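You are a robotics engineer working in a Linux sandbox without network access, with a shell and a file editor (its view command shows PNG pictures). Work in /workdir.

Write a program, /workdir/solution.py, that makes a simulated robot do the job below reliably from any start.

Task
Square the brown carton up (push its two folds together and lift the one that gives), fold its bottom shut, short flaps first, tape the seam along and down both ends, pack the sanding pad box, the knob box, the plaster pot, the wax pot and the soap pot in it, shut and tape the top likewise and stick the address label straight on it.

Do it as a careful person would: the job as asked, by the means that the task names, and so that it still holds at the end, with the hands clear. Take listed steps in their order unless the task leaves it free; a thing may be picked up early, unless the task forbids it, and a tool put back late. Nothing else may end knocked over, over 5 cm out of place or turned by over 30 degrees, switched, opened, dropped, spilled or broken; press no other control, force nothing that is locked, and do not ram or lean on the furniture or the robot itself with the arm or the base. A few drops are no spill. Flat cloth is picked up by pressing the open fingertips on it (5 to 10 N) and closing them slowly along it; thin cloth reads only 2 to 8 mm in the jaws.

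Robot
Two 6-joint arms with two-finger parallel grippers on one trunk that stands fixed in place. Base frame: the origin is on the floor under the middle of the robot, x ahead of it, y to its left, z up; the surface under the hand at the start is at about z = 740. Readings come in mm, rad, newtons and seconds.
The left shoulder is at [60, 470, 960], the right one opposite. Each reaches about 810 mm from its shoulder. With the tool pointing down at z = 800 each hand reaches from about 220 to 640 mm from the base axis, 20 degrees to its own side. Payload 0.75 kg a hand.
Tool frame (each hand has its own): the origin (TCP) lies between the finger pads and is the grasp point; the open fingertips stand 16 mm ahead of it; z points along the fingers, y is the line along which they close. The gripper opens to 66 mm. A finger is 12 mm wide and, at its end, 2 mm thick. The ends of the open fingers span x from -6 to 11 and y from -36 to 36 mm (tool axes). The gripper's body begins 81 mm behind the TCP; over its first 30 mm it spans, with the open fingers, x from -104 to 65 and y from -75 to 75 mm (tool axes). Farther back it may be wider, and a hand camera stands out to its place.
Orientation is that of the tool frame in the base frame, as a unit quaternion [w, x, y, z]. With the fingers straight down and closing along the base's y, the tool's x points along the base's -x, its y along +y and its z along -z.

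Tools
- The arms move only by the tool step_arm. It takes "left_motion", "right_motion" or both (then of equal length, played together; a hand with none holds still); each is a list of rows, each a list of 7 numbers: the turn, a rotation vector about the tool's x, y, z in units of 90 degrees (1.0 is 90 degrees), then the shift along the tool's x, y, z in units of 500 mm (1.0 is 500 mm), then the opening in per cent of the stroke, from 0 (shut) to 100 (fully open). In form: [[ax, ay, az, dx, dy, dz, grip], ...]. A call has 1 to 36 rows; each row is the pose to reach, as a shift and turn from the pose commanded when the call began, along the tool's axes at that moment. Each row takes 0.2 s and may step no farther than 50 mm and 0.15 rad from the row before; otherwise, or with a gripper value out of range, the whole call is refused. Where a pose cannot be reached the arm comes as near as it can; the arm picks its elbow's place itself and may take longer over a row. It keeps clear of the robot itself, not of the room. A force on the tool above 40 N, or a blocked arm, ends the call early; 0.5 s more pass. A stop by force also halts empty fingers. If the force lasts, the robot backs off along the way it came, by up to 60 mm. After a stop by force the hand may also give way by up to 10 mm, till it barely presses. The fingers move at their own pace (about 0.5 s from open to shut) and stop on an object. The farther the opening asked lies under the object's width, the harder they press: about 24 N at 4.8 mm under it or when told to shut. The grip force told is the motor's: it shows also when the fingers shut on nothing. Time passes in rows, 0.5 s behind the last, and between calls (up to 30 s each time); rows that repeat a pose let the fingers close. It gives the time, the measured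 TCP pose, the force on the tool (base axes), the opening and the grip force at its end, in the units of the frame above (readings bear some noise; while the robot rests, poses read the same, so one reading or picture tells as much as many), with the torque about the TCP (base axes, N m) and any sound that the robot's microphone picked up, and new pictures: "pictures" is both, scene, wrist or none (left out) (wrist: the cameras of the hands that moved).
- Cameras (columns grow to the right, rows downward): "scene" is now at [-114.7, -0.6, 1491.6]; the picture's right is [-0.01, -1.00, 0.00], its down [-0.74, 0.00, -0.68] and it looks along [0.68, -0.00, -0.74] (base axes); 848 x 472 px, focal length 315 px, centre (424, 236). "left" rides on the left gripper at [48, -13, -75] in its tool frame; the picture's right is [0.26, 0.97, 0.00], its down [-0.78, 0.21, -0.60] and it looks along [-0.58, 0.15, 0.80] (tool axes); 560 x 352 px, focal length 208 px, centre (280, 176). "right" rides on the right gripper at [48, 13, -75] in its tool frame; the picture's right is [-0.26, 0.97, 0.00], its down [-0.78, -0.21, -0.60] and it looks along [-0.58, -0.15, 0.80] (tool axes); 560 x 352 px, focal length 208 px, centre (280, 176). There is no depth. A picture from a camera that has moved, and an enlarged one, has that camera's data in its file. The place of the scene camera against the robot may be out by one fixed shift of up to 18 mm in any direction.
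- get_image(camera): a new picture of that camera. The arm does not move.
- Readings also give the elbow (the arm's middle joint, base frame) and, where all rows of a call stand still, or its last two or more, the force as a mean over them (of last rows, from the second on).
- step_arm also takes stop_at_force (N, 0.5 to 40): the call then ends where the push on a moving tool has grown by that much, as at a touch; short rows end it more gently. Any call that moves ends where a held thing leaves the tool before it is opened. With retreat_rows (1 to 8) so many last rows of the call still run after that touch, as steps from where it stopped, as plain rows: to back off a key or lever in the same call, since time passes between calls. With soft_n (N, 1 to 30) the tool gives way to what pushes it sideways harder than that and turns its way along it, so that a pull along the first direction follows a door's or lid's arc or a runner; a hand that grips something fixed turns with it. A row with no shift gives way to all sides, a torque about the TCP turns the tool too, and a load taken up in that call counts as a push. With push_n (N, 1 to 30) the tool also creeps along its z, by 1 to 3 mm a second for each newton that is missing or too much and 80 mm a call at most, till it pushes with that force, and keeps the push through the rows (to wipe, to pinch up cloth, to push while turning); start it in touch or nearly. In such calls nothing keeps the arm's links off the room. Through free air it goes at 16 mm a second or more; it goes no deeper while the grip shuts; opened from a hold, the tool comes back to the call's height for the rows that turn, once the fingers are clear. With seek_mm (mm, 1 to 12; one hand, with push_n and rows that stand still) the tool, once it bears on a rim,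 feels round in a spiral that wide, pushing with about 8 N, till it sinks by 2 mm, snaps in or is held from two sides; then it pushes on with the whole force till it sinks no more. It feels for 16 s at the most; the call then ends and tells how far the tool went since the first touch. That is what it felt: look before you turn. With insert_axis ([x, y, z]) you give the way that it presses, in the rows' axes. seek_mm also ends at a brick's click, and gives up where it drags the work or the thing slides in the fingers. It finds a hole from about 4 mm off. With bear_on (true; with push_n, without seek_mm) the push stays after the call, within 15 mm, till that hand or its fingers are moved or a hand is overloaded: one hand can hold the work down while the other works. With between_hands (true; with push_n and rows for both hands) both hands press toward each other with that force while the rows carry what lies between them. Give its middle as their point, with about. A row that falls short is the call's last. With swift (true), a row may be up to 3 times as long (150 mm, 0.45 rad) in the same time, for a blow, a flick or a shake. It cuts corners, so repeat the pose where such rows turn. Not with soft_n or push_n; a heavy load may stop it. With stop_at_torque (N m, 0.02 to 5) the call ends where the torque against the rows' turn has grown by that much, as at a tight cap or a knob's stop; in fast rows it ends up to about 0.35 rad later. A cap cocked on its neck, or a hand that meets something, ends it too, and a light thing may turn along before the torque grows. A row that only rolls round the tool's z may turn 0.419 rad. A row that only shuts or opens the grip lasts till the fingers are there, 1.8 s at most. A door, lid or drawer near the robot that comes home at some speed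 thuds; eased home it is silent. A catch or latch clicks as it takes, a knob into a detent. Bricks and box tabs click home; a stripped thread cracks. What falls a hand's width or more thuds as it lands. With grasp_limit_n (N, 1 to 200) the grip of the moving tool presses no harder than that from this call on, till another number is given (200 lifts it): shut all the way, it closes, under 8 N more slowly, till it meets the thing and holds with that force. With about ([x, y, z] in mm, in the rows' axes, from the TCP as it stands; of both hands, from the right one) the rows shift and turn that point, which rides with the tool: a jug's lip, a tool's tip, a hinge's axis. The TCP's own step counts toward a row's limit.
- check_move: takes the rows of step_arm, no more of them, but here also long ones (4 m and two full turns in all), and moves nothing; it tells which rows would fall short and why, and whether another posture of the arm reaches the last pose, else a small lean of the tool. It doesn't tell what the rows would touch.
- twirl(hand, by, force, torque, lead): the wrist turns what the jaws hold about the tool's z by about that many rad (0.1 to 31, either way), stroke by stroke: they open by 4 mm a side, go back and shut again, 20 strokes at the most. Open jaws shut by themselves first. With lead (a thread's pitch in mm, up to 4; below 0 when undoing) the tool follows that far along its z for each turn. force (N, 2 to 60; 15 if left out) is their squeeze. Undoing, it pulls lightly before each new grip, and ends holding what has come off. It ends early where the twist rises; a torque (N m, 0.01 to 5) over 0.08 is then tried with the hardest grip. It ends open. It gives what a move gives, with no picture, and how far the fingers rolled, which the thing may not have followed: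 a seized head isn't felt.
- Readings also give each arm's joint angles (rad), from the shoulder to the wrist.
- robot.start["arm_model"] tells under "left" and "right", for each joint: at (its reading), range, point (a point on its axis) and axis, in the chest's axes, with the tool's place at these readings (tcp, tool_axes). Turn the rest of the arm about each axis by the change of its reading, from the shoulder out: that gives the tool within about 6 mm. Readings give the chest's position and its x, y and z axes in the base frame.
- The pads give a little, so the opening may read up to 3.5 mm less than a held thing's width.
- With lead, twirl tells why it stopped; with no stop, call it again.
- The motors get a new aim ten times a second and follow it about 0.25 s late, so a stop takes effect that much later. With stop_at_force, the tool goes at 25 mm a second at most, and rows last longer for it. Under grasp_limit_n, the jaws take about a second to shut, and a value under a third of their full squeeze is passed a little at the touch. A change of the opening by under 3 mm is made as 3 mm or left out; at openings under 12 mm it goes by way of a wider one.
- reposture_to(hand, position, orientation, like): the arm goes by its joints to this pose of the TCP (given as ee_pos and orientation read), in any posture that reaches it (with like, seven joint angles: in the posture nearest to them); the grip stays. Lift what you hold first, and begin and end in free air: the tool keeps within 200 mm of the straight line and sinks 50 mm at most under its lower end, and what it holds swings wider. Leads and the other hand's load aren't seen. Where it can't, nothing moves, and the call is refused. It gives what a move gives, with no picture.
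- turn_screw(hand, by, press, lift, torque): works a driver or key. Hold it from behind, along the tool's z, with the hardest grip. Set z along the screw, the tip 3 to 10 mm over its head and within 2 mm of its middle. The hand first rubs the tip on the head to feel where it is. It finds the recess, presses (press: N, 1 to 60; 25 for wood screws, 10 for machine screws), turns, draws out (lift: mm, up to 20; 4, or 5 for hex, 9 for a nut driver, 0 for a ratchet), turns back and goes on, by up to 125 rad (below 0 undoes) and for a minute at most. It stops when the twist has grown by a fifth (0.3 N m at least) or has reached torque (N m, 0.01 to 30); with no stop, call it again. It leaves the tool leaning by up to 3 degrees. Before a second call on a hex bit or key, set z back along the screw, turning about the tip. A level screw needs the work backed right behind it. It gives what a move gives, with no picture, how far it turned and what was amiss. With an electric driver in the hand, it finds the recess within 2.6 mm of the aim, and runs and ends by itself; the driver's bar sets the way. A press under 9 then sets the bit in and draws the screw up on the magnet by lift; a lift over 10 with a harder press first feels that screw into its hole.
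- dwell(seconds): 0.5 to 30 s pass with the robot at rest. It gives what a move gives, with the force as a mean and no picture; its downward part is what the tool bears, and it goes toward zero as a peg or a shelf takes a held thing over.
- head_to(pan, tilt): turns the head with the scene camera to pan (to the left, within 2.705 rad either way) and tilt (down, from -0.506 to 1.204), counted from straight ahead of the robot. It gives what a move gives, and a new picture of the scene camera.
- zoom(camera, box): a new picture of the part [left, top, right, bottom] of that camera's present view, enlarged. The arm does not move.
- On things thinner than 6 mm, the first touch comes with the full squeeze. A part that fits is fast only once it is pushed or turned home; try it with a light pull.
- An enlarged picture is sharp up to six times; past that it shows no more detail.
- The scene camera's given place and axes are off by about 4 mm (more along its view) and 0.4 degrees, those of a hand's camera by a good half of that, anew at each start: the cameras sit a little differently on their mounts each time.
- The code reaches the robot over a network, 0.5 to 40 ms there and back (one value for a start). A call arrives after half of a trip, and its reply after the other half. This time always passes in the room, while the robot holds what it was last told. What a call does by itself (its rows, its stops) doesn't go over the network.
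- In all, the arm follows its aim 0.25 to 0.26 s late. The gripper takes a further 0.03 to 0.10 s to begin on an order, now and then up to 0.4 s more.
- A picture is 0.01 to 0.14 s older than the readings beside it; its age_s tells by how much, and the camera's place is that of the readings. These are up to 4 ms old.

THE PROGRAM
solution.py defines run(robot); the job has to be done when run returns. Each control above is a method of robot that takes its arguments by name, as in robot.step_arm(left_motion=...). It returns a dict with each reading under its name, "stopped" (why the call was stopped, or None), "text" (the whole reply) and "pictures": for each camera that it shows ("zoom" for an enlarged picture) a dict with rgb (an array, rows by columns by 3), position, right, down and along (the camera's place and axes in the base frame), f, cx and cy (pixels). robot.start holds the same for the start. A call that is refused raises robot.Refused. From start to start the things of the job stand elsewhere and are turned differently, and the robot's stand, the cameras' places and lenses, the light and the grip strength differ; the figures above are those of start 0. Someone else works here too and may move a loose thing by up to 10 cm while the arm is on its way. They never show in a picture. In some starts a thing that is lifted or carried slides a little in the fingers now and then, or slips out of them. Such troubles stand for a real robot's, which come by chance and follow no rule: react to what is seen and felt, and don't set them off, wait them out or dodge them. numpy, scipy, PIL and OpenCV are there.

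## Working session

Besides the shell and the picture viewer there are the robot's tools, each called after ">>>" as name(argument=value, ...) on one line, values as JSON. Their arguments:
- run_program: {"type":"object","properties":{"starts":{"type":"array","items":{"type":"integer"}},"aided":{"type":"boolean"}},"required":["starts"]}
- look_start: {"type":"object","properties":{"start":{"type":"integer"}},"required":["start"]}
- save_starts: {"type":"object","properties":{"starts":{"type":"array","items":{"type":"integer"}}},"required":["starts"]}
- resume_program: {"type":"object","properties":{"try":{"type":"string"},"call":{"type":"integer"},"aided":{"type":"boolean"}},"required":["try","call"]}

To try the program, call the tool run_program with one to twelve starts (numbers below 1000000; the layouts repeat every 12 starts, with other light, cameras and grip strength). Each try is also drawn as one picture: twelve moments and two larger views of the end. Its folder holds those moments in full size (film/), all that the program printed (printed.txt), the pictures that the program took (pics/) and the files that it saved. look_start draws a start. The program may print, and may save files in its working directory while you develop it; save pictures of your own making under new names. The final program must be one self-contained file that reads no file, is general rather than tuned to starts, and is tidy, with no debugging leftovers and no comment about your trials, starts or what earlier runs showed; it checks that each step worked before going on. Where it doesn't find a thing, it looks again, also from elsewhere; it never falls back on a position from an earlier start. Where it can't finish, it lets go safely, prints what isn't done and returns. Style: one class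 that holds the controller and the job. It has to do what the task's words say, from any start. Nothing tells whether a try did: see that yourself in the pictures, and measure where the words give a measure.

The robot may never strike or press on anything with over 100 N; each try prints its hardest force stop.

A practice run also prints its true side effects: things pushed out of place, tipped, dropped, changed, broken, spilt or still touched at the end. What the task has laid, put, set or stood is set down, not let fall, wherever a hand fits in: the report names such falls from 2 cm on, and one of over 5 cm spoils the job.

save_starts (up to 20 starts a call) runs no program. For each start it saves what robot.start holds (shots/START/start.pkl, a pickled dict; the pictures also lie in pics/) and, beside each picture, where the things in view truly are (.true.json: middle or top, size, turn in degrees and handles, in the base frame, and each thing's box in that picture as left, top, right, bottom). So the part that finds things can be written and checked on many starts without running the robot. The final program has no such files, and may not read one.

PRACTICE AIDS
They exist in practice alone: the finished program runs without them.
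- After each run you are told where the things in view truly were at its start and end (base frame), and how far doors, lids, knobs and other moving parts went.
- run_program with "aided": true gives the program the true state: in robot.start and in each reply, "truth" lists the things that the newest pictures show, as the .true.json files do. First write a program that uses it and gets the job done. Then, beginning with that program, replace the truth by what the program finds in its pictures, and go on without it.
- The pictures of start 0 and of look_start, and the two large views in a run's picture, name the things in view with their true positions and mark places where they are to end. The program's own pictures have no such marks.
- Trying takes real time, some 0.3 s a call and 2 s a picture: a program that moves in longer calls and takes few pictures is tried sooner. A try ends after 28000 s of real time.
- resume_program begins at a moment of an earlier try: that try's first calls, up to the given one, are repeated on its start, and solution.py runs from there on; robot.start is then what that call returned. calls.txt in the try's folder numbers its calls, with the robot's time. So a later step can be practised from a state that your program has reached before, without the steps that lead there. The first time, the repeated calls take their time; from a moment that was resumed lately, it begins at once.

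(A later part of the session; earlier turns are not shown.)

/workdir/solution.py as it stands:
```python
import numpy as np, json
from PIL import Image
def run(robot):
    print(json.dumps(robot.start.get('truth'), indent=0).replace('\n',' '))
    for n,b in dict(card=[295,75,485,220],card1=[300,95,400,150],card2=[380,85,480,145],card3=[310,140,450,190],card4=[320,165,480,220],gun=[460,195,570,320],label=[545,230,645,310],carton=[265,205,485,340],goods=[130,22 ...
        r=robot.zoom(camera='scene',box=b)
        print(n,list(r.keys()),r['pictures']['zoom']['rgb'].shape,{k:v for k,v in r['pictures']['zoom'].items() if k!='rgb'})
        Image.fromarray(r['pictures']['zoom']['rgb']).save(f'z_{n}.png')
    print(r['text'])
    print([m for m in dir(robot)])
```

>>> run_program(starts=[5], aided=true)

```text
start 5: the program ran to its end; ended at 2 s after 9 calls; force stops 0; side effects: none; picture: runs/002_start5/film.png
truly, at the start (base frame, mm): sanding pad box middle [463.0, 427.0, 766.0], turned 1.0 degrees; brown carton inside top [426.0, 140.0, 828.0], turned -104.0 degrees; knob box middle [420.0, 338.0, 769.0], turned 1.0 degrees; plaster pot middle [419.0, 516.0, 780.0], turned 1.0 degrees; wax pot middle [506.0, 340.0, 769.0], turned 1.0 degrees; soap pot middle [506.0, 518.0, 783.0], turned 1.0 degrees; address label middle [358.0, -443.0, 815.0], turned -93.0 degrees; label feeder middle [384.0, -445.0, 777.0], turned -93.0 degrees; brown carton left bottom flap middle [391.0, 185.0, 749.0], turned to 0.0 degrees (shut 90.0, open 0.0); goods board middle [463.0, 427.0, 744.0], turned 1.0 degrees; brown carton front bottom flap middle [378.0, 152.0, 742.0], turned to 0.0 degrees (shut 90.0, open 0.0); brown carton left wall middle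 [478.0, 163.0, 749.0], turned to 2.0 degrees (shut 90.0, open 0.0); red tape gun middle [453.0, -270.0, 769.0], turned -4.0 degrees; blue work shorts middle [744.0, -477.0, 773.0], its own corners (two of the hem, then the upper outer ends) [[734.0, -522.0, 741.0], [863.0, -513.0, 741.0], [862.0, -409.0, 746.0], [714.0, -383.0, 742.0]], the middle of its top edge [820.0, -456.0, 741.0], 18% lying open; brown carton left top flap middle [565.0, 142.0, 749.0], turned to 0.0 degrees (shut 90.0, open 0.0); brown carton back bottom flap middle [337.0, -13.0, 752.0], turned to 0.0 degrees (shut 90.0, open 0.0)
truly, at the end (base frame, mm): brown carton middle [469.0, 129.0, 742.0], turned -104.0 degrees; sanding pad box middle [463.0, 427.0, 766.0], turned 1.0 degrees; brown carton inside top [426.0, 140.0, 828.0], turned -104.0 degrees; knob box middle [420.0, 338.0, 769.0], turned 1.0 degrees; plaster pot middle [419.0, 516.0, 780.0], turned 1.0 degrees; wax pot middle [506.0, 340.0, 769.0], turned 1.0 degrees; soap pot middle [506.0, 518.0, 783.0], turned 1.0 degrees; address label middle [358.0, -443.0, 815.0], turned -93.0 degrees; label feeder middle [384.0, -445.0, 777.0], turned -93.0 degrees; brown carton left bottom flap middle [391.0, 185.0, 749.0], turned to 0.0 degrees (shut 90.0, open 0.0); goods board middle [463.0, 427.0, 744.0], turned 1.0 degrees; brown carton front bottom flap middle [378.0, 152.0, 742.0], turned to 0.0 degrees (shut 90.0, open 0.0); brown carton left wall middle [478.0, 163.0, 749.0], turned to 2.0 degrees (shut 90.0, open 0.0); red tape gun middle [453.0, -270.0, 769.0], turned -4.0 degrees; blue work shorts middle [744.0, -477.0, 773.0], its own corners (two of the hem, then the upper outer ends) [[734.0, -522.0, 741.0], [863.0, -513.0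, 741.0], [862.0, -409.0, 746.0], [714.0, -383.0, 742.0]], the middle of its top edge [820.0, -456.0, 741.0], 18% lying open; brown carton left top flap middle [565.0, 142.0, 749.0], turned to 0.0 degrees (shut 90.0, open 0.0)
truly, parts that move: brown carton left bottom flap turns from 90 (shut) to 0 (open) degrees: 0 at the start, 0 to 0 on the way, 0 at the end; brown carton front bottom flap turns from 90 (shut) to 0 (open) degrees: 0 at the start, 0 to 0 on the way, 0 at the end; brown carton left wall turns from 90 (shut) to 0 (open) degrees: 2 at the start, 2 to 2 on the way, 2 at the end; brown carton left top flap turns from 90 (shut) to 0 (open) degrees: 0 at the start, 0 to 0 on the way, 0 at the end; brown carton back bottom flap turns from 90 (shut) to 0 (open) degrees: 0 at the start, 0 to 0 on the way, 0 at the end
wn', 'truth', 'pictures'] (472, 848, 3) {'position': array([-115.5,   -6.9, 1490.6]), 'right': array([-0.076 , -0.9971,  0.    ]), 'down': array([-0.7406,  0.0565, -0.6696]), 'along': array([ 0.6677, -0.0509, -0.7427]), 'f': 2362.3, 'cx': 690.5, 'cy': 666.1, 'age_s': 0.086}
card4 ['stopped', 'text', '5.30 times; it has an f, cx and cy of its own', 'truth', 'pictures'] (472, 848, 3) {'position': array([-115.5,   -6.9, 1490.6]), 'right': array([-0.076 , -0.9971,  0.    ]), 'down': array([-0.7406,  0.0565, -0.6696]), 'along': array([ 0.6677, -0.0509, -0.7427]), 'f': 2067.0, 'cx': 551.2, 'cy': 466.5, 'age_s': 0.092}
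gun ['stopped', 'text', '3.78 times; it has an f, cx and cy of its own', 'truth', 'pictures'] (472, 848, 3) {'position': array([-115.5,   -6.9, 1490.6]), 'right': array([-0.076 , -0.9971,  0.    ]), 'down': array([-0.7406,  0.0565, -0.6696]), 'along': array([ 0.6677, -0.0509, -0.7427]), 'f': 1472.6, 'cx': 80.4, 'cy': 154.8, 'age_s': 0.075}
label ['stopped', 'text', '5.90 times; it has an f, cx and cy of its own', 'truth', 'pictures'] (472, 848, 3) {'position': array([-115.5,   -6.9, 1490.6]), 'right': array([-0.076 , -0.9971,  0.    ]), 'down': array([-0.7406,  0.0565, -0.6696]), 'along': array([ 0.6677, -0.0509, -0.7427]), 'f': 2301.0, 'cx': -584.9, 'cy': 35.4, 'age_s': 0.091}
carton ['stopped', 'text', '3.50 times; it has an f, cx and cy of its own', 'truth', 'pictures'] (472, 848, 3) {'position': array([-115.5,   -6.9, 1490.6]), 'right': array([-0.076 , -0.9971,  0.    ]), 'down': array([-0.7406,  0.0565, -0.6696]), 'along': array([ 0.6677, -0.0509, -0.7427]), 'f': 1363.6, 'cx': 595.3, 'cy': 108.4, 'age_s': 0.097}
goods ['stopped', 'text', '4.72 times; it has an f, cx and cy of its own', 'truth', 'pictures'] (472, 848, 3) {'position': array([-115.5,   -6.9, 1490.6]), 'right': array([-0.076 , -0.9971,  0.    ]), 'down': array([-0.7406,  0.0565, -0.6696]), 'along': array([ 0.6677, -0.0509, -0.7427]), 'f': 1840.8, 'cx': 1434.1, 'cy': 75.5, 'age_s': 0.09}
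4.72 times; it has an f, cx and cy of its own
['Refused', '__class__', '__delattr__', '__dict__', '__dir__', '__doc__', '__eq__', '__firstlineno__', '__format__', '__ge__', '__getattr__', '__getattribute__', '__getstate__', '__gt__', '__hash__', '__init__', '__init_subclass__', '__le__', '__lt__', '__module__', '__ne__', '__new__', '__reduce__', '__reduce_ex__', '__repr__', '__setattr__', '__sizeof__', '__static_attributes__', '__str__', '__subclasshook__', '__weakref__', '_answer', '_n', 'start']
```

```bash
cd /workdir; ls -R runs | head -50; head -c 6000 runs/002_start5/printed.txt; cat runs/002_start5/calls.txt; cd runs/002_start5; python3 -c "
from PIL import Image
W=Image.new('RGB',(848*2,472*2))
for i,n in enumerate(['card1','card2','card3','card4']):
    W.paste(Image.open(f'z_{n}.png'),((i%2)*848,(i//2)*472))
W.save('/workdir/tmp/a.png')
W=Image.new('RGB',(848*2,472*2))
for i,n in enumerate(['gun','label','carton','goods']):
    W.paste(Image.open(f'z_{n}.png'),((i%2)*848,(i//2)*472))
W.save('/workdir/tmp/b.png')
"
```

```text
runs:
002_start5

runs/002_start5:
calls.txt
film
film.png
pics
printed.txt
solution.py
z_card.png
z_card1.png
z_card2.png
z_card3.png
z_card4.png
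z_carton.png
z_goods.png
z_gun.png
z_label.png

runs/002_start5/film:
00_0s.png
01_0s.png
02_0s.png
03_0s.png
04_0s.png
05_0s.png
06_2s.png
07_2s.png
08_2s.png
09_2s.png
10_2s.png
11_2s.png

runs/002_start5/pics:
000_left.json
000_left.png
000_right.json
000_right.png
000_scene.json
000_scene.png
001_zoom.json
001_zoom.png
002_zoom.json
002_zoom.png
003_zoom.json
003_zoom.png
004_zoom.json
004_zoom.png
005_zoom.json
[ { "name": "sanding pad box", "centre": [ 463.0, 427.0, 766.0 ], "size": [ 85.0, 50.0, 34.0 ], "yaw": 1.0, "tilt": 0, "foot_top_z": [ 749.0, 783.0 ] }, { "name": "brown carton inside", "top": [ 426.0, 140.0, 828.0 ], "size": [ 228.0, 158.0 ], "yaw": -104.0 }, { "name": "knob box", "centre": [ 420.0, 338.0, 769.0 ], "size": [ 50.0, 45.0, 40.0 ], "yaw": 1.0, "tilt": 0, "foot_top_z": [ 749.0, 789.0 ] }, { "name": "plaster pot", "centre": [ 419.0, 516.0, 780.0 ], "size": [ 54.0, 54.0, 62.0 ], "yaw": 1.0, "tilt": 0, "foot_top_z": [ 749.0, 811.0 ] }, { "name": "wax pot", "centre": [ 506.0, 340.0, 769.0 ], "size": [ 54.0, 54.0, 40.0 ], "yaw": 1.0, "tilt": 0, "foot_top_z": [ 749.0, 789.0 ] }, { "name": "soap pot", "centre": [ 506.0, 518.0, 783.0 ], "size": [ 42.0, 42.0, 68.0 ], "yaw": 1.0, "tilt": 0, "foot_top_z": [ 749.0, 817.0 ] }, { "name": "address label", "centre": [ 358.0, -443.0, 815.0 ], "size": [ 76.0, 114.0, 0.0 ], "yaw": -93.0, "tilt": 0, "foot_top_z": [ 814.0, 816.0 ] }, { "name": "label feeder", "centre": [ 384.0, -445.0, 777.0 ], "size": [ 120.0, 118.0, 75.0 ], "yaw": -93.0, "tilt": 0, "foot_top_z": [ 740.0, 815.0 ] }, { "name": "brown carton left bottom flap", "centre": [ 391.0, 185.0, 749.0 ], "handles": [ [ 350.0, 167.0, 750.0 ] ], "moves": "turns", "axis": [ -0.24, -0.97, 0.03 ], "pivot": [ 432.0, 174.0, 749.0 ], "now": 0.0, "shut_open": [ 90.0, 0.0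 ] }, { "name": "goods board", "centre": [ 463.0, 427.0, 744.0 ], "size": [ 170.0, 270.0, 9.0 ], "yaw": 1.0, "tilt": 0, "foot_top_z": [ 740.0, 749.0 ] }, { "name": "brown carton front bottom flap", "centre": [ 378.0, 152.0, 742.0 ], "handles": [ [ 354.0, 198.0, 742.0 ] ], "moves": "turns", "axis": [ 0.24, 0.97, 0.0 ], "pivot": [ 420.0, 141.0, 742.0 ], "now": 0.0, "shut_open": [ 90.0, 0.0 ] }, { "name": "brown carton left wall", "centre": [ 478.0, 163.0, 749.0 ], "moves": "turns", "axis": [ -0.97, 0.24, 0.0 ], "pivot": [ 457.0, 81.0, 750.0 ], "now": 2.0, "shut_open": [ 90.0, 0.0 ] }, { "name": "red tape gun", "centre": [ 453.0, -270.0, 769.0 ], "size": [ 307.0, 125.0, 58.0 ], "yaw": -4.0, "tilt": 0, "foot_top_z": [ 740.0, 798.0 ], "handles": [ [ 358.0, -282.0, 769.0 ] ] }, { "name": "blue work shorts", "centre": [ 744.0, -477.0, 773.0 ], "corners": [ [ 893.0, -514.0, 742.0 ], [ 868.0, -395.0, 743.0 ], [ 639.0, -421.0, 741.0 ], [ 670.0, -569.0, 774.0 ] ], "top_z": 855.0, "own_corners": [ [ 734.0, -522.0, 741.0 ], [ 863.0, -513.0, 741.0 ], [ 862.0, -409.0, 746.0 ], [ 714.0, -383.0, 742.0 ] ], "lies_open": 0.18, "neck": [ 820.0, -456.0, 741.0 ] }, { "name": "brown carton left top flap", "centre": [ 565.0, 142.0, 749.0 ], "handles": [ [ 599.0, 133.0, 749.0 ] ], "moves": "turns", "axis": [ 0.24, 0.97, -0.03 ], "pivot": [ 523.0, 152.0, 749.0 ], "now": 0.0, "shut_open": [ 90.0, 0.0 ] }, { "name": "brown carton back bottom flap", "centre": [ 337.0, -13.0, 752.0 ], "handles": [ [ 294.0, -43.0, 752.0 ] ], "moves": "turns", "axis": [ -0.24, -0.97, 0.0 ], "pivot": [ 379.0, -24.0, 752.0 ], "now": 0.0, "shut_open": [ 90.0, 0.0 ] } ]
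card ['stopped', 'text', '3.26 times; it has an f, cx and cy of its own', 'truth', 'pictures'] (472, 848, 3) {'position': array([-115.5,   -6.9, 1490.6]), 'right': array([-0.0761, -0.9971,  0.    ]), 'down': array([-0.7406,  0.0565, -0.6696]), 'along': array([ 0.6677, -0.0509, -0.7427]), 'f': 1269.5, 'cx': 534.7, 'cy': 524.1, 'age_s': 0.081}
card1 ['stopped', 'text', '8.48 times; it has an f, cx and cy of its own', 'truth', 'pictures'] (472, 848, 3) {'position': array([-115.5,   -6.9, 1490.6]), 'right': array([-0.076 , -0.9971,  0.    ]), 'down': array([-0.7406,  0.0565, -0.6696]), 'along': array([ 0.6677, -0.0509, -0.7427]), 'f': 3307.2, 'cx': 1051.5, 'cy': 1198.5, 'age_s': 0.097}
card2 ['stopped', 'text', '7.87 times; it has an f, cx and cy of its own', 'truth', 'pictures'] (472, 848, 3) {'position': array([-115.5,   -6.9, 1490.6]), 'right': array([-0.076 , -0.9971,  0.    ]), 'down': array([-0.7406,  0.0565, -0.6696]), 'along': array([ 0.6677, -0.0509, -0.7427]), 'f': 3068.0, 'cx': 376.8, 'cy': 1187.9, 'age_s': 0.103}
card3 ['stopped', 'text', '6.06 times; it has an f, cx and cy of its own', 'truth', 'pictures'] (472, 848, 3) {'position': array([-115.5,   -6.9, 1490.6]), 'right': array([-0.076 , -0.9971,  0.    ]), 'down': array([-0.7406,  0.0565, -0.6696]), 'along': array([ 0.6677, -0.0509, -0.7427]), 'f': 2362.3, 'cx': 690.5, 'cy': 666.1, 'age_s': 0.086}
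card4 ['stopped', 'text', '5.30 times; it has an f, cx and cy of its own', 'truth', 'pictures'] (472, 848, 3) {'position': array([-115.5,   -6.9, 1490.6]), 'right': array([-0.076 , -0.9971,  0.    ]), 'down': array([-0.7406,  0.0565, -0.6696]), 'along': array([ 0.6677, -0.0509, -0.7427]), 'f': 2067.0, 'cx': 551.2, 'cy': 466.5, 'age_s': 0.092}
gun ['stopped', 'text', '3.78 times; it has an f, cx and cy of its own', 'truth', 'pictures'] (472, 848, 3) {'position': array([-115.5,   -6.9, 1490.6]), 'right': array([-0.076 , -0.9971,  0.    ]), 'down': array([-0.7406,  0.0565, -0.6696]), 'along': array([ 0.6677, -0.0509, -0.7427]), 'f': 1472.6, 'cx': 80.4, 'cy': 154.8, 'age_s': 0.075}
label ['stopped', 'text', '5.90 times; it has an f, cx and cy of its own', 'truth', 'pictures'] (472, 848, 3) {'position': array([-115.5,   -6.9, 1490.6]), 'right': array([-0.076 , -0.9971,  0.    ]), 'down': array([-0.7406,  0.0565, -0.6696]), 'along': array([ 0.6677, -0.0509, -0.7427]), 'f': 2301.0, 'cx': -584.9, 'cy': 35.4, 'age_s': 0.091}
carton ['stopped', 'text', '3.50 times; it has an f, cx and cy of its own', 'truth', 'pictures'] (472, 848, 3) {'position': array([-115.5,   -6.9, 1490.6]), 'right': array([-0.076 , -0.9971,  0.    ]), 'down': array([-0.7406,  0.0565, -0.6696]), 'along': array([ 0.6677, -0.0509, -0.7427]), 'f': 1363.6, 'cx': 595.3, 'cy': 108.4, 'age_s': 0.097}
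goods ['stopped', 'text', '4.72 times; it has an f, cx and cy of its own', 'truth', 'pictures'] (472, 848, 3) {'position': array([-115.5,   -6.9, 1490.6]), 'right': array([-0.076 , -0.9971,  0.    ]), 'down': arr1 0.0 s zoom
2 0.3 s zoom
3 0.5 s zoom
4 0.8 s zoom
5 1.0 s zoom
6 1.3 s zoom
7 1.5 s zoom
8 1.8 s zoom
9 2.0 s zoom
```

View /workdir/tmp/a.png

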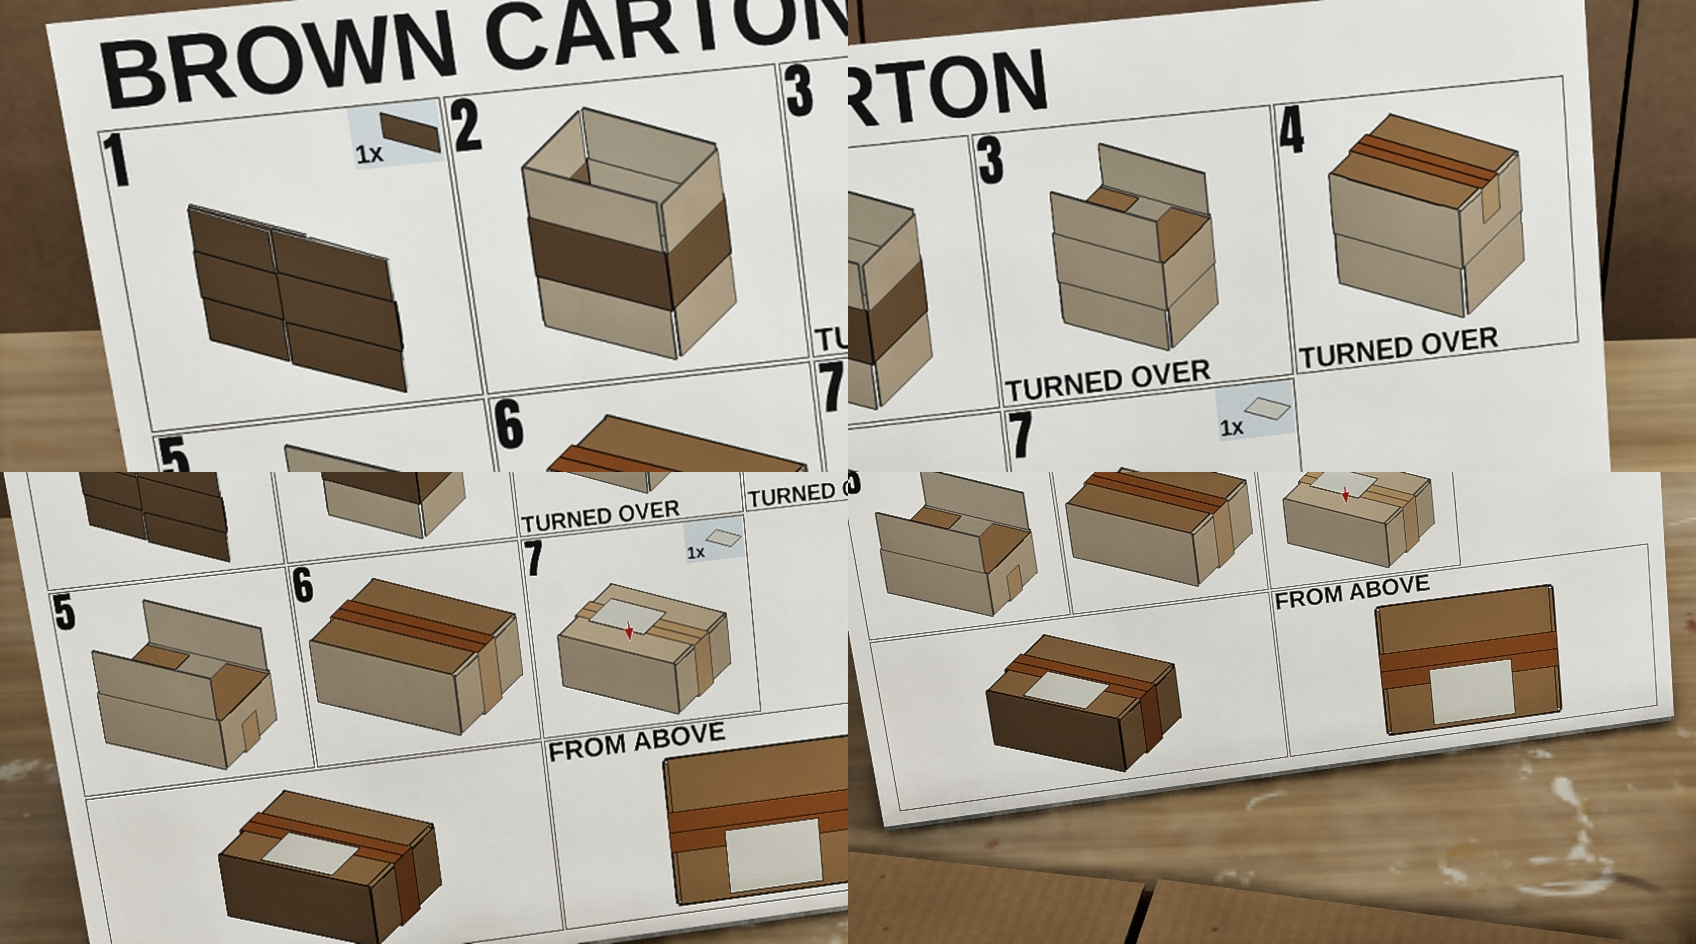

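View /workdir/tmp/b.png

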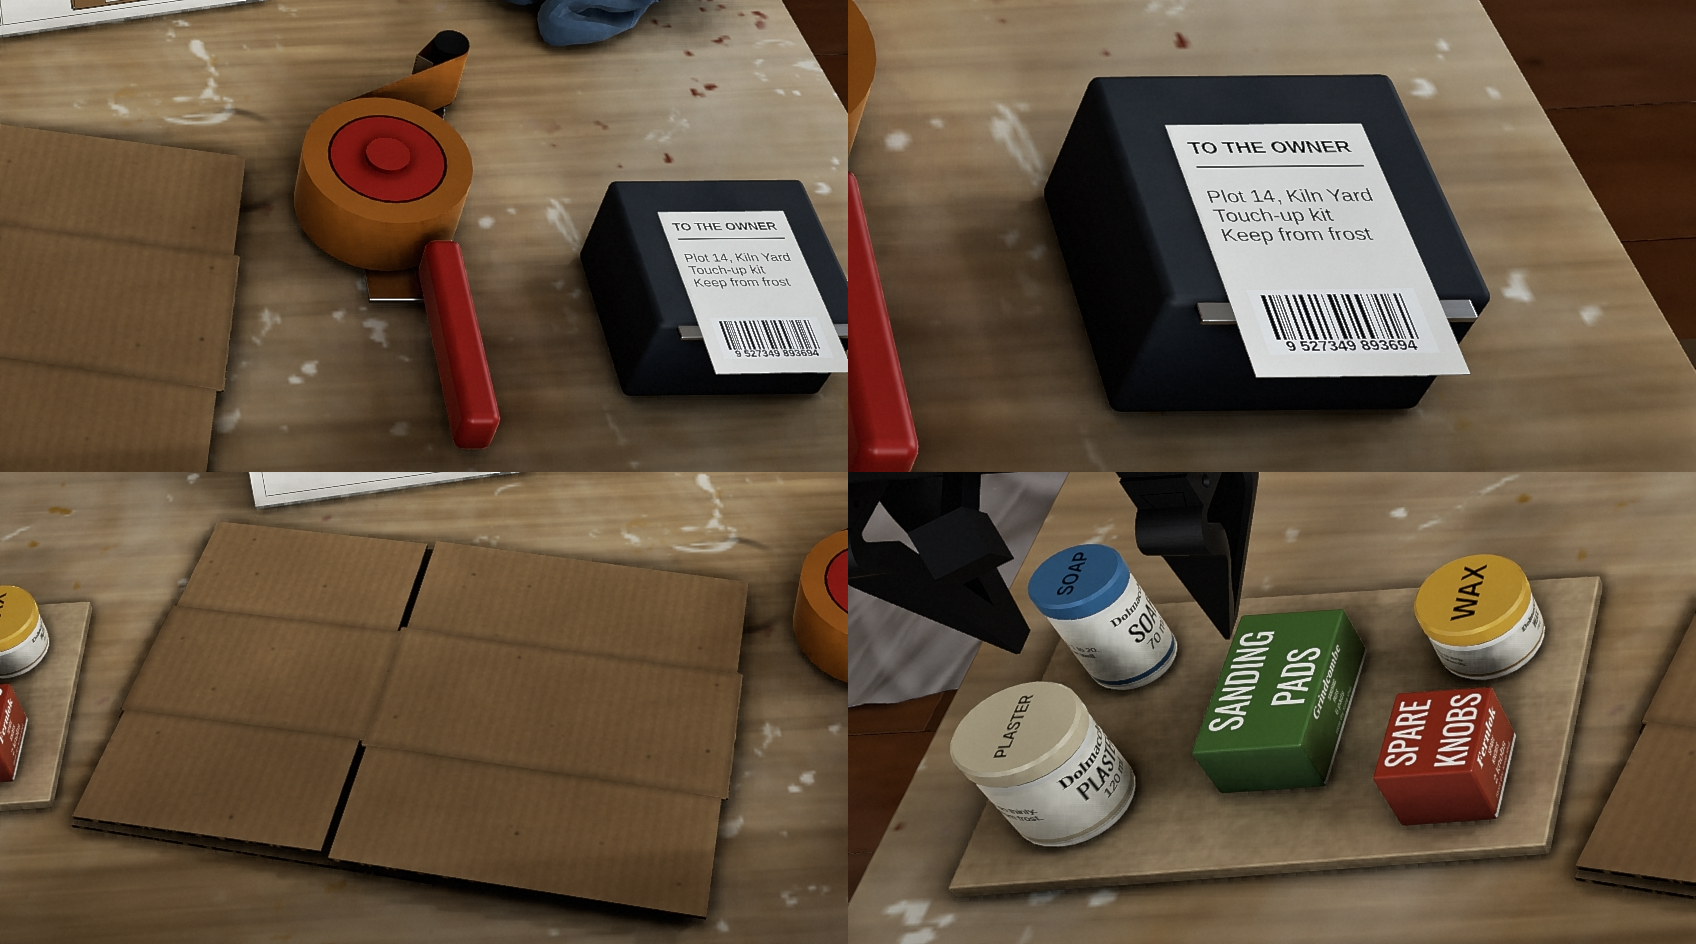

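```bash
cd /workdir; mkdir -p dev; cat > dev/lib.py <<'EOF'
import numpy as np, json, os, time, pickle
import cv2
from PIL import Image
from scipy.spatial.transform import Rotation as Rot
np.set_printoptions(precision=1, suppress=True, linewidth=200)
A=lambda *a: np.array(a[0] if len(a)==1 else a,float)
def unit(v):
    v=np.asarray(v,float); return v/np.linalg.norm(v)
def rot(axis,deg): return Rot.from_rotvec(unit(axis)*np.radians(deg)).as_matrix()
def q2R(q): return Rot.from_quat([q[1],q[2],q[3],q[0]]).as_matrix()
def R2q(R):
    x,y,z,w=Rot.from_matrix(R).as_quat(); return [w,x,y,z]
def rv(R): return Rot.from_matrix(R).as_rotvec()
def frame(z,y=None,x=None):
    z=unit(z)
    if y is not None:
        y=A(y); y=unit(y-z*(y@z)); return np.c_[np.cross(y,z),y,z]
    x=A(x); x=unit(x-z*(x@z)); return np.c_[x,np.cross(z,x),z]
X,Y,Z=np.eye(3)
SG={'left':-1,'right':1}
LO=A(-3.054,-1.815,0.035,-3.054,-1.8326,-3.054); HI=A(3.054,1.2217,3.1067,3.054,2.199,3.054)
def Rx(a): c,s=np.cos(a),np.sin(a); return np.array([[1,0,0],[0,c,-s],[0,s,c]])
def Ry(a): c,s=np.cos(a),np.sin(a); return np.array([[c,0,s],[0,1,0],[-s,0,c]])
def Rz(a): c,s=np.cos(a),np.sin(a); return np.array([[c,-s,0],[s,c,0],[0,0,1]])
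T0=np.array([[0,0,1],[0,1,0],[-1,0,0]],float)  # tool axes in last link frame (x along the link)
def fk(side,q,full=False):
    if len(q)==7: q=[q[0],q[1],q[3],q[4],q[5],q[6]]
    s=SG[side]; S=A(60,-470*s,960)
    R1=Rz(s*q[0])@Ry(q[1]); E=S+R1@A(59.55,0,300)
    R2=R1@Ry(q[2]-np.pi/2); W=E+R2@A(300,0,0)
    R3=R2@Rx(s*q[3])@Ry(q[4])@Rx(s*q[5])
    P=W+R3@A(199.7,0,0)
    return (P,R3@T0,E,W) if full else (P,R3@T0)
def ik(side,p,R):
    """all elbow-up solutions (q, margin)"""
    s=SG[side]; S=A(60,-470*s,960); W=A(p)-R[:,2]*199.7-S
    a=np.arctan2(W[1],W[0]); r=np.hypot(W[0],W[1]); d=np.linalg.norm(W)
    L1=np.hypot(59.55,300); L2=300
    c=(L1*L1+d*d-L2*L2)/(2*L1*d)
    if abs(c)>1: return []
    q2=np.pi/2-np.arctan2(W[2],r)-np.arccos(c)-np.arctan2(59.55,300)
    E=Ry(q2)@A(59.55,0,300); pit=np.arctan2(E[2]-W[2],r-E[0]); q3=pit+np.pi/2-q2
    M=(Rz(a)@Ry(pit)).T@R@T0.T
    out=[]
    for sg in (1,-1):
        q5=sg*np.arccos(np.clip(M[0,0],-1,1))
        q4=np.arctan2(sg*M[1,0],-sg*M[2,0]); q6=np.arctan2(sg*M[0,1],sg*M[0,2])
        q=A(s*a,q2,q3,s*q4,q5,s*q6)
        out.append((q,float(min((q-LO).min(),(HI-q).min()))))
    return out
CAM={'left':(A(48,-13,-75),np.c_[unit([.26,.97,0]),unit([-.78,.21,-.6]),unit([-.58,.15,.8])]),
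     'right':(A(48,13,-75),np.c_[unit([-.26,.97,0]),unit([-.78,-.21,-.6]),unit([-.58,-.15,.8])])}
def project(c,P):
    d=np.asarray(P,float)-c['position']; z=d@A(c['along'])
    return np.stack([c['cx']+c['f']*(d@A(c['right']))/z,c['cy']+c['f']*(d@A(c['down']))/z],-1)
def ray(c,u,v):
    u=np.asarray(u,float)[...,None]; v=np.asarray(v,float)[...,None]
    return A(c['along'])+(u-c['cx'])/c['f']*A(c['right'])+(v-c['cy'])/c['f']*A(c['down'])
def hit(c,u,v,z):
    d=ray(c,u,v); return A(c['position'])+d*((z-c['position'][2])/d[...,2])[...,None]
class Bot:
    def __init__(s,robot):
        s.r=robot; s.last=robot.start; s.cmd={}; s.grip={}; s.n=0; s.truth={}
        for h in SG:
            s.cmd[h]=s.pose(h); s.grip[h]=100.
        s.note(robot.start)
    def note(s,o):
        if 'left_ee_pos' in o: s.last=o
        for t in o.get('truth') or []: s.truth[t['name']]=t
        return o
    def call(s,name,**k):
        o=getattr(s.r,name)(**k); s.n+=1
        return s.note(o)
    def pose(s,h): return A(s.last[h+'_ee_pos']),q2R(s.last[h+'_orientation'])
    def q(s,h): return A(s.last[h+'_joint angles'])
    def force(s,h): return A(s.last[h+'_ft_force'])
    def rep(s,tag='',hs=('left','right')):
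        t=f'[{s.n}] t={s.last["t"]} {tag}'
        for h in hs:
            p,R=s.pose(h)
            t+=f' | {h[0]} {p} e{p-s.cmd[h][0]} r{np.degrees(rv(R@s.cmd[h][1].T))} F{s.force(h)} w{s.last[h+"_grip_width"]}'
        if s.last.get('stopped'): t+=' STOP '+str(s.last['stopped'])
        if 'sound' in s.last: t+=' SOUND '+str(s.last['sound'])
        print(t)
    def go(s,left=None,right=None,step=40,astep=0.13,**k):
        """each: list of waypoints (p,R,grip); None keeps. equal lengths."""
        W={h:(w if isinstance(w,list) else [w]) for h,w in (('left',left),('right',right)) if w is not None}
        n=max(len(w) for w in W.values()); rows={h:[] for h in W}
        cur={h:(s.cmd[h][0],s.cmd[h][1],s.grip[h]) for h in W}
        for i in range(n):
            nx={}; m=1
            for h,w in W.items():
                w=tuple(w[min(i,len(w)-1)])+(None,None)
                nx[h]=(cur[h][0] if w[0] is None else A(w[0]),cur[h][1] if w[1] is None else w[1],cur[h][2] if w[2] is None else w[2])
                m=max(m,int(np.ceil(np.linalg.norm(nx[h][0]-cur[h][0])/step-1e-6)),int(np.ceil(np.linalg.norm(rv(cur[h][1].T@nx[h][1]))/astep-1e-6)))
            for h in W:
                d=rv(cur[h][1].T@nx[h][1])
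                for j in range(1,m+1):
                    f=j/m; rows[h].append((cur[h][0]+f*(nx[h][0]-cur[h][0]),cur[h][1]@Rot.from_rotvec(d*f).as_matrix(),nx[h][2]))
            cur=nx
        N=len(next(iter(rows.values())))
        for a in range(0,N,36):
            kw=dict(k)
            if a+36<N: kw.pop('pictures',None)
            for h in W:
                p0,R0=s.cmd[h]
                kw[h+'_motion']=[[*map(float,rv(R0.T@R)/(np.pi/2)),*map(float,R0.T@(p-p0)/500),float(g)] for p,R,g in rows[h][a:a+36]]
            o=s.call('step_arm',**kw)
            for h in W:
                p,R,g=rows[h][a:a+36][-1]; s.cmd[h]=(p,R); s.grip[h]=g
            if o['stopped']:
                print('STOPPED',o['stopped'])
                for h in W: s.cmd[h]=s.pose(h)
                break
        return o
    def repo(s,h,p,R,like=None):
        k={} if like is None else dict(like=[float(x) for x in (like if len(like)==7 else np.insert(like,2,0))])
        o=s.call('reposture_to',hand=h,position=[float(x) for x in p],orientation=[float(x) for x in R2q(R)],**k)
        s.cmd[h]=(A(p),R); return o
    def pic(s,cam='scene',name=None,box=None):
        o=s.call('zoom',camera=cam,box=[float(b) for b in box]) if box is not None else s.call('get_image',camera=cam)
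        c=o['pictures']['zoom' if box is not None else cam]
        if name:
            Image.fromarray(c['rgb']).save(name+'.png'); json.dump({k:(v.tolist() if hasattr(v,'tolist') else v) for k,v in c.items() if k!='rgb'},open(name+'.json','w'))
        return c
    def save(s,name):
        pickle.dump(dict(cmd=s.cmd,grip=s.grip,n=s.n,truth=s.truth,extra=getattr(s,'extra',None)),open(name+'.pkl','wb')); print('saved',name,'at call',s.n)
    def load(s,path):
        d=pickle.load(open(path,'rb')); s.cmd=d['cmd']; s.grip=d['grip']; s.n=d['n']; s.extra=d['extra']; s.truth={**d['truth'],**s.truth}
def campose(h,pos,at,right):
    al=unit(A(at)-A(pos)); C=frame(al,x=right)
    U,_,V=np.linalg.svd(CAM[h][1]); R=C@(U@V).T
    return A(pos)-R@CAM[h][0],R
EOF
cat > dev/t.py <<'EOF'
import sys; sys.path.insert(0,'/workdir/dev')
from lib import *
for st in (0,5,10):
  d=pickle.load(open(f'/workdir/shots/{st}/start.pkl','rb'))
  print(d['chest position'],d['chest axes'],d['head pan, tilt'])
  for h in SG:
    p,R=fk(h,d[h+'_joint angles']); print(p-d[h+'_ee_pos'],np.degrees(rv(R@q2R(d[h+'_orientation']).T)))
    print(d[h+'_joint angles'],[(q.round(2).tolist(),round(m,2)) for q,m in ik(h,p,R)])
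EOF
python3 dev/t.py
```

```text
[0.2, 0.1, 960.1] [[1.0, -0.0002, 0.0], [0.0002, 1.0, 0.0], [0.0, 0.0, 1.0]] [-0.007, 0.827]
[0.1 0.  0.4] [-0.1  0.   0. ]
[0.67, -0.021, 0.0, 1.682, 0.0, 1.501, 0.668] [([0.67, -0.02, 1.68, 0.0, 1.5, 0.67], 0.7), ([0.67, -0.02, 1.68, -3.14, -1.5, -2.47], -0.09)]
[-0.4  0.3  0.3] [ 0.1  0.1 -0. ]
[1.023, 0.908, 0.0, 0.414, 0.002, 1.845, 1.016] [([1.02, 0.91, 0.41, 0.0, 1.85, 1.02], 0.31), ([1.02, 0.91, 0.41, -3.14, -1.85, -2.13], -0.09)]
[0.2, -0.0, 960.2] [[1.0, -0.0002, 0.0], [0.0002, 1.0, 0.0], [0.0, 0.0, 1.0]] [-0.077, 0.838]
[-0.   0.  -0.2] [ 0.1  0.1 -0. ]
[0.485, -0.26, 0.0, 1.965, 0.0, 1.456, 0.483] [([0.49, -0.26, 1.97, -0.0, 1.46, 0.48], 0.74), ([0.49, -0.26, 1.97, 3.14, -1.46, -2.66], -0.09)]
[-0.2  0.1  0.2] [-0.1  0.1  0.2]
[-0.305, 0.07, 0.0, 1.808, 0.0, 1.293, -0.304] [([-0.3, 0.07, 1.81, -0.0, 1.29, -0.3], 0.91), ([-0.3, 0.07, 1.81, 3.14, -1.29, 2.84], -0.09)]
[0.1, 0.0, 959.9] [[1.0, -0.0002, 0.0], [0.0002, 1.0, 0.0], [0.0, 0.0, 1.0]] [0.031, 1.129]
[-0.5 -0.4  0.2] [-0.   0.1 -0. ]
[0.096, -0.326, 0.0, 1.803, 0.002, 1.684, 0.096] [([0.1, -0.33, 1.8, 0.0, 1.68, 0.1], 0.51), ([0.1, -0.33, 1.8, -3.14, -1.68, -3.05], -0.09)]
[0.2 0.2 0. ] [0.  0.  0.1]
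[1.007, 0.777, 0.0, 0.661, 0.002, 1.728, 0.998] [([1.01, 0.78, 0.66, 0.0, 1.73, 1.0], 0.44), ([1.01, 0.78, 0.66, -3.14, -1.73, -2.14], -0.09)]
```

```bash
cd /workdir; cat > dev/mk.sh <<'EOF'
#!/bin/bash
# mk.sh file... : solution.py = lib + files
cd /workdir; cat dev/lib.py "$@" > solution.py; python3 -m py_compile solution.py
EOF
chmod +x dev/mk.sh; cat > dev/t.py <<'EOF'
import sys; sys.path.insert(0,'/workdir/dev')
from lib import *
for pos,at,right in [([450,-275,1000],[451,-270,770],[0,1,0]),([450,-275,1000],[451,-270,770],[1,0,0]),([450,-275,1000],[451,-270,770],[-1,0,0]),([450,-275,1000],[451,-270,770],[0,-1,0]),([560,-420,880],[520,-270,770],[-1,0,0]),([560,-420,880],[520,-270,770],[1,0,0]),([480,-120,900],[500,-270,770],[1,0,0]),([480,-120,900],[500,-270,770],[-1,0,0]),([300,-270,900],[450,-270,770],[0,1,0])]:
    p,R=campose('right',pos,at,right); print(pos,right,p,R[:,2].round(2).tolist(),[(q.round(2).tolist(),round(m,2)) for q,m in ik('right',p,R)])
EOF
python3 dev/t.py
```

```text
[450, -275, 1000] [0, 1, 0] [ 445.4 -273.4  910.1] [-0.59, 0.02, -0.8] [([0.37, 0.75, 1.05, 0.25, 1.93, 0.11], 0.27), ([0.37, 0.75, 1.05, -2.9, -1.93, -3.03], -0.1)]
[450, -275, 1000] [1, 0, 0] [ 450.  -268.1  910.3] [0.0, 0.62, -0.79] [([0.2, 0.3, 1.84, 0.79, 1.01, 1.07], 0.92), ([0.2, 0.3, 1.84, -2.35, -1.01, -2.07], 0.7)]
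[450, -275, 1000] [-1, 0, 0] [ 450.8 -278.   910.1] [0.01, -0.58, -0.81] [([0.67, 0.59, 1.34, -0.48, 1.62, -1.09], 0.58), ([0.67, 0.59, 1.34, 2.66, -1.62, 2.06], 0.21)]
[450, -275, 1000] [0, -1, 0] [ 455.4 -272.7  910.2] [0.6, 0.02, -0.8] [([0.61, 0.13, 2.09, -0.78, 0.49, -2.17], 0.89), ([0.61, 0.13, 2.09, 2.37, -0.49, 0.97], 0.69)]
[560, -420, 880] [-1, 0, 0] [ 541.5 -352.   824. ] [-0.17, 0.28, -0.95] [([0.12, 0.74, 1.27, 0.31, 1.28, -1.98], 0.48), ([0.12, 0.74, 1.27, -2.83, -1.28, 1.17], 0.23)]
[560, -420, 880] [1, 0, 0] [ 540.7 -346.3  832.1] [-0.17, 0.99, 0.02] [([-0.14, 1.14, 1.16, 1.37, 1.81, 0.68], 0.08), ([-0.14, 1.14, 1.16, -1.77, -1.81, -2.46], 0.02)]
[480, -120, 900] [1, 0, 0] [ 488.6 -184.3  837.7] [0.08, -0.21, -0.97] [([0.67, 0.75, 1.19, -0.23, 1.28, 1.99], 0.48), ([0.67, 0.75, 1.19, 2.92, -1.28, -1.16], 0.14)]
[480, -120, 900] [-1, 0, 0] [ 489.4 -190.8  845.2] [0.08, -0.99, -0.07] []
[300, -270, 900] [0, 1, 0] [ 364.6 -270.4  837.4] [0.21, -0.0, -0.98] [([0.65, 0.19, 2.16, -0.22, 0.63, 0.56], 0.95), ([0.65, 0.19, 2.16, 2.92, -0.63, -2.58], 0.14)]
```

```bash
cd /workdir; cat > dev/e1.py <<'EOF'
def run(robot):
    b=Bot(robot); print(os.getcwd(), os.path.exists('/workdir/dev/lib.py'))
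    t0=time.time()
    views=[([450,-275,1000],[451,-270,770],[1,0,0]),([530,-275,960],[531,-270,770],[1,0,0]),([560,-400,920],[520,-270,770],[-1,0,0]),([480,-120,920],[500,-270,770],[1,0,0]),([300,-270,920],[450,-270,770],[0,1,0]),([660,-270,940],[550,-270,770],[0,-1,0])]
    for i,(pos,at,right) in enumerate(views):
        p,R=campose('right',pos,at,right)
        print(ik('right',p,R))
        p0=b.cmd['right'][0]
        o=b.go(right=[([p0[0],p0[1],950],None),([p[0],p[1],950],R),(p,R)]); b.rep(f'view{i}',['right'])
        print(time.time()-t0)
        b.pic('right',f'v{i}',[100,60,460,290])
        print(time.time()-t0)
    print(o['text'])
    print([t['name'] for t in o['truth']])
EOF
dev/mk.sh dev/e1.py
```

```text
(no output)
```

>>> run_program(starts=[5], aided=true)

```text
start 5: the program ran to its end; ended at 22 s after 12 calls; force stops 0; side effects: none; picture: runs/003_start5/film.png
truly, at the start (base frame, mm): sanding pad box middle [463.0, 427.0, 766.0], turned 1.0 degrees; brown carton inside top [426.0, 140.0, 828.0], turned -104.0 degrees; knob box middle [420.0, 338.0, 769.0], turned 1.0 degrees; plaster pot middle [419.0, 516.0, 780.0], turned 1.0 degrees; wax pot middle [506.0, 340.0, 769.0], turned 1.0 degrees; soap pot middle [506.0, 518.0, 783.0], turned 1.0 degrees; address label middle [358.0, -443.0, 815.0], turned -93.0 degrees; label feeder middle [384.0, -445.0, 777.0], turned -93.0 degrees; brown carton left bottom flap middle [391.0, 185.0, 749.0], turned to 0.0 degrees (shut 90.0, open 0.0); goods board middle [463.0, 427.0, 744.0], turned 1.0 degrees; brown carton front bottom flap middle [378.0, 152.0, 742.0], turned to 0.0 degrees (shut 90.0, open 0.0); brown carton left wall middle [478.0, 163.0, 749.0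], turned to 2.0 degrees (shut 90.0, open 0.0); red tape gun middle [453.0, -270.0, 769.0], turned -4.0 degrees; blue work shorts middle [744.0, -477.0, 773.0], its own corners (two of the hem, then the upper outer ends) [[734.0, -522.0, 741.0], [863.0, -513.0, 741.0], [862.0, -409.0, 746.0], [714.0, -383.0, 742.0]], the middle of its top edge [820.0, -456.0, 741.0], 18% lying open; brown carton left top flap middle [565.0, 142.0, 749.0], turned to 0.0 degrees (shut 90.0, open 0.0); brown carton back bottom flap middle [337.0, -13.0, 752.0], turned to 0.0 degrees (shut 90.0, open 0.0)
truly, at the end (base frame, mm): sanding pad box middle [463.0, 427.0, 766.0], turned 1.0 degrees; brown carton inside top [426.0, 140.0, 828.0], turned -104.0 degrees; knob box middle [420.0, 338.0, 769.0], turned 1.0 degrees; plaster pot middle [419.0, 516.0, 780.0], turned 1.0 degrees; wax pot middle [506.0, 340.0, 769.0], turned 1.0 degrees; soap pot middle [506.0, 518.0, 783.0], turned 1.0 degrees; address label middle [358.0, -443.0, 815.0], turned -93.0 degrees; label feeder middle [384.0, -445.0, 777.0], turned -93.0 degrees; red tape gun middle [453.0, -270.0, 769.0], turned -4.0 degrees; brown carton left bottom flap middle [391.0, 185.0, 749.0], turned to 0.0 degrees (shut 90.0, open 0.0); goods board middle [463.0, 427.0, 744.0], turned 1.0 degrees; brown carton front bottom flap middle [378.0, 152.0, 742.0], turned to 0.0 degrees (shut 90.0, open 0.0); brown carton left wall middle [478.0, 163.0, 749.0], turned to 2.0 degrees (shut 90.0, open 0.0); blue work shorts middle [744.0, -477.0, 773.0], its own corners (two of the hem, then the upper outer ends) [[734.0, -522.0, 741.0], [863.0, -513.0, 741.0], [862.0, -409.0, 746.0], [714.0, -383.0, 742.0]], the middle of its top edge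 [820.0, -456.0, 741.0], 18% lying open; brown carton left top flap middle [565.0, 142.0, 749.0], turned to 0.0 degrees (shut 90.0, open 0.0); brown carton right wall middle [420.0, -70.0, 745.0], turned to 2.0 degrees (shut 90.0, open 0.0)
truly, parts that move: brown carton left bottom flap turns from 90 (shut) to 0 (open) degrees: 0 at the start, 0 to 0 on the way, 0 at the end; brown carton front bottom flap turns from 90 (shut) to 0 (open) degrees: 0 at the start, 0 to 0 on the way, 0 at the end; brown carton left wall turns from 90 (shut) to 0 (open) degrees: 2 at the start, 2 to 2 on the way, 2 at the end; brown carton left top flap turns from 90 (shut) to 0 (open) degrees: 0 at the start, 0 to 0 on the way, 0 at the end; brown carton back bottom flap turns from 90 (shut) to 0 (open) degrees: 0 at the start, 0 to 0 on the way, 0 at the end; brown carton back top flap turns from 90 (shut) to 0 (open) degrees: 0 at the start, 0 to 0 on the way, 0 at the end; brown carton back wall turns from 90 (shut) to 0 (open) degrees: 178 at the start, 178 to 178 on the way, 178 at the end; brown carton right top flap turns from 90 (shut) to 0 (open) degrees: -0 at the start, -0 to -0 on the way, -0 at the end
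-1.2 -0.4  0.3] F[0.6 0.  2.2] w66.0
6.8221375942230225
8.189363241195679
[(array([ 0.2,  0.7,  1.2,  0.1,  1.4, -1.8]), 0.5016138168000186), (array([ 0.2,  0.7,  1.2, -3. , -1.4,  1.4]), 0.009207293588942012)]
[5] t=8.8 view2 | r [ 535.2 -313.1  944. ] e[-7.4 32.9 93.9] r[  7.8 -29.9  81.3] F[-3.3 -2.7 -2.5] w66.0
12.957216739654541
13.926125764846802
[(array([ 0.7,  0.7,  1.2, -0.2,  1.3,  2. ]), 0.5195616170546471), (array([ 0.7,  0.7,  1.2,  3. , -1.3, -1.2]), 0.07763108873299318)]
[7] t=15.4 view3 | r [ 374.1 -329.2  896.4] e[-114.  -149.4   43.2] r[  7.2 -30.8  79.1] F[ 0.5 -0.8  2.6] w66.0
20.690131664276123
22.220463752746582
[(array([ 0.6,  0.2,  2.1, -0.1,  0.8,  0.5]), 0.9968848929708991), (array([ 0.6,  0.2,  2.1,  3. , -0.8, -2.7]), 0.04085520613872573)]
[9] t=19.7 view4 | r [ 447.9 -462.4  859.4] e[  87.9 -192.     6.5] r[  7.4 -30.7  79.1] F[ 0.9 -0.1  1.1] w66.0
25.999571084976196
27.609389305114746
[(array([ 0.4,  1. ,  0.7, -0. ,  1.4, -3. ]), 0.0073209123826272204), (array([ 0.4,  1. ,  0.7,  3.1, -1.4,  0.1]), -0.06661557905483306)]
[11] t=22.4 view5 | r [ 423.5 -439.5  964.2] e[-191.9 -169.9  102.3] r[ 37.9   3.5 -49.5] F[ 0.9 -0.3 -2.7] w66.0
31.061213493347168
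32.50836491584778
t: 22.4
left_ee_pos: [302.4, 342.2, 1025.8]
left_orientation: [-0.008, 0.001, 1.0, 0.004]
left_ft_force: [-0.3, -1.0, 0.5]
left_moment: [0.03, 0.04, -0.04]
left_grip_width: 66.0
left_gripper_force: 0.0
left_joint angles: [0.485, -0.26, 0.0, 1.965, 0.0, 1.456, 0.483]
left_elbow: [42.1, 479.0, 1264.9]
right_ee_pos: [423.5, -439.5, 964.2]
right_orientation: [-0.299, 0.903, -0.306, 0.039]
right_ft_force: [0.9, -0.3, -2.7]
right_moment: [0.11, 0.06, -0.03]
right_grip_width: 66.0
right_gripper_force: 0.0
right_joint angles: [-0.227, -0.024, 0.0, 2.056, 0.693, 1.068, -3.049]
right_elbow: [110.9, -481.9, 1261.0]
right hand out of reach, approached as far as the arm can: row 10 (row 10: joint 6 at its end (1 is at the shoulder); short by 4.0 mm and 0.07 rad)
right joints allow a turn about the tool's z of: [6.109, 0.0]
chest position: [0.2, -0.0, 960.2]
chest axes: [[1.0, 0.0, 0.0], [0.0, 1.0, 0.0], [0.0, 0.0, 1.0]]
head pan, tilt: [-0.077, 0.838]
['sanding pad box', 'brown carton inside', 'knob box', 'plaster pot', 'wax pot', 'soap pot', 'address label', 'label feeder', 'red tape gun', 'brown carton left bottom flap', 'goods board', 'brown carton front bottom flap', 'brown carton left wall', 'blue work shorts', 'brown carton left top flap', 'brown carton right wall']
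```

```bash
cd /workdir; head -12 runs/003_start5/printed.txt; cat runs/003_start5/calls.txt; cat > dev/mont.py <<'EOF'
import sys
from PIL import Image, ImageDraw
# mont.py out cols width files...
out,cols,w=sys.argv[1],int(sys.argv[2]),int(sys.argv[3]); ims=[Image.open(f).convert('RGB') for f in sys.argv[4:]]
ims=[i.resize((w,int(i.height*w/i.width)),Image.LANCZOS) for i in ims]; h=max(i.height for i in ims)
W=Image.new('RGB',(w*cols,h*((len(ims)+cols-1)//cols)))
for k,i in enumerate(ims):
    ImageDraw.Draw(i).text((3,3),sys.argv[4+k].split('/')[-1],fill=(0,255,255)); W.paste(i,((k%cols)*w,(k//cols)*h))
W.save(out)
EOF
python3 dev/mont.py tmp/a.png 2 700 runs/003_start5/v[0-1].png
```

```text
/workdir/runs/003_start5 True
[(array([0.2, 0.3, 1.8, 0.8, 1. , 1.1]), 0.9238155232507299), (array([ 0.2,  0.3,  1.8, -2.4, -1. , -2.1]), 0.7017887911049385)]
[1] t=3.2 view0 | r [ 452.3 -272.2  912.3] e[ 2.3 -4.1  2. ] r[-0.8 -0.7 -0.1] F[0.1 0.3 2.5] w66.0
3.1600561141967773
4.200245141983032
[(array([0.2, 0.6, 1.5, 0.8, 1.1, 1.1]), 0.6331747588305221), (array([ 0.2,  0.6,  1.5, -2.4, -1.1, -2.1]), 0.6331747588305221)]
[3] t=5.1 view1 | r [ 531.7 -266.5  872.7] e[1.6 1.2 2.4] r[-1.2 -0.4  0.3] F[0.6 0.  2.2] w66.0
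6.8221375942230225
8.189363241195679
[(array([ 0.2,  0.7,  1.2,  0.1,  1.4, -1.8]), 0.5016138168000186), (array([ 0.2,  0.7,  1.2, -3. , -1.4,  1.4]), 0.009207293588942012)]
[5] t=8.8 view2 | r [ 535.2 -313.1  944. ] e[-7.4 32.9 93.9] r[  7.8 -29.9  81.3] F[-3.3 -2.7 -2.5] w66.0
12.957216739654541
1 3.2 s step_arm
2 3.3 s zoom
3 5.1 s step_arm
4 5.1 s zoom
5 8.8 s step_arm
6 8.8 s zoom
7 15.4 s step_arm
8 15.4 s zoom
9 19.7 s step_arm
10 19.7 s zoom
11 22.4 s step_arm
12 22.4 s zoom
```

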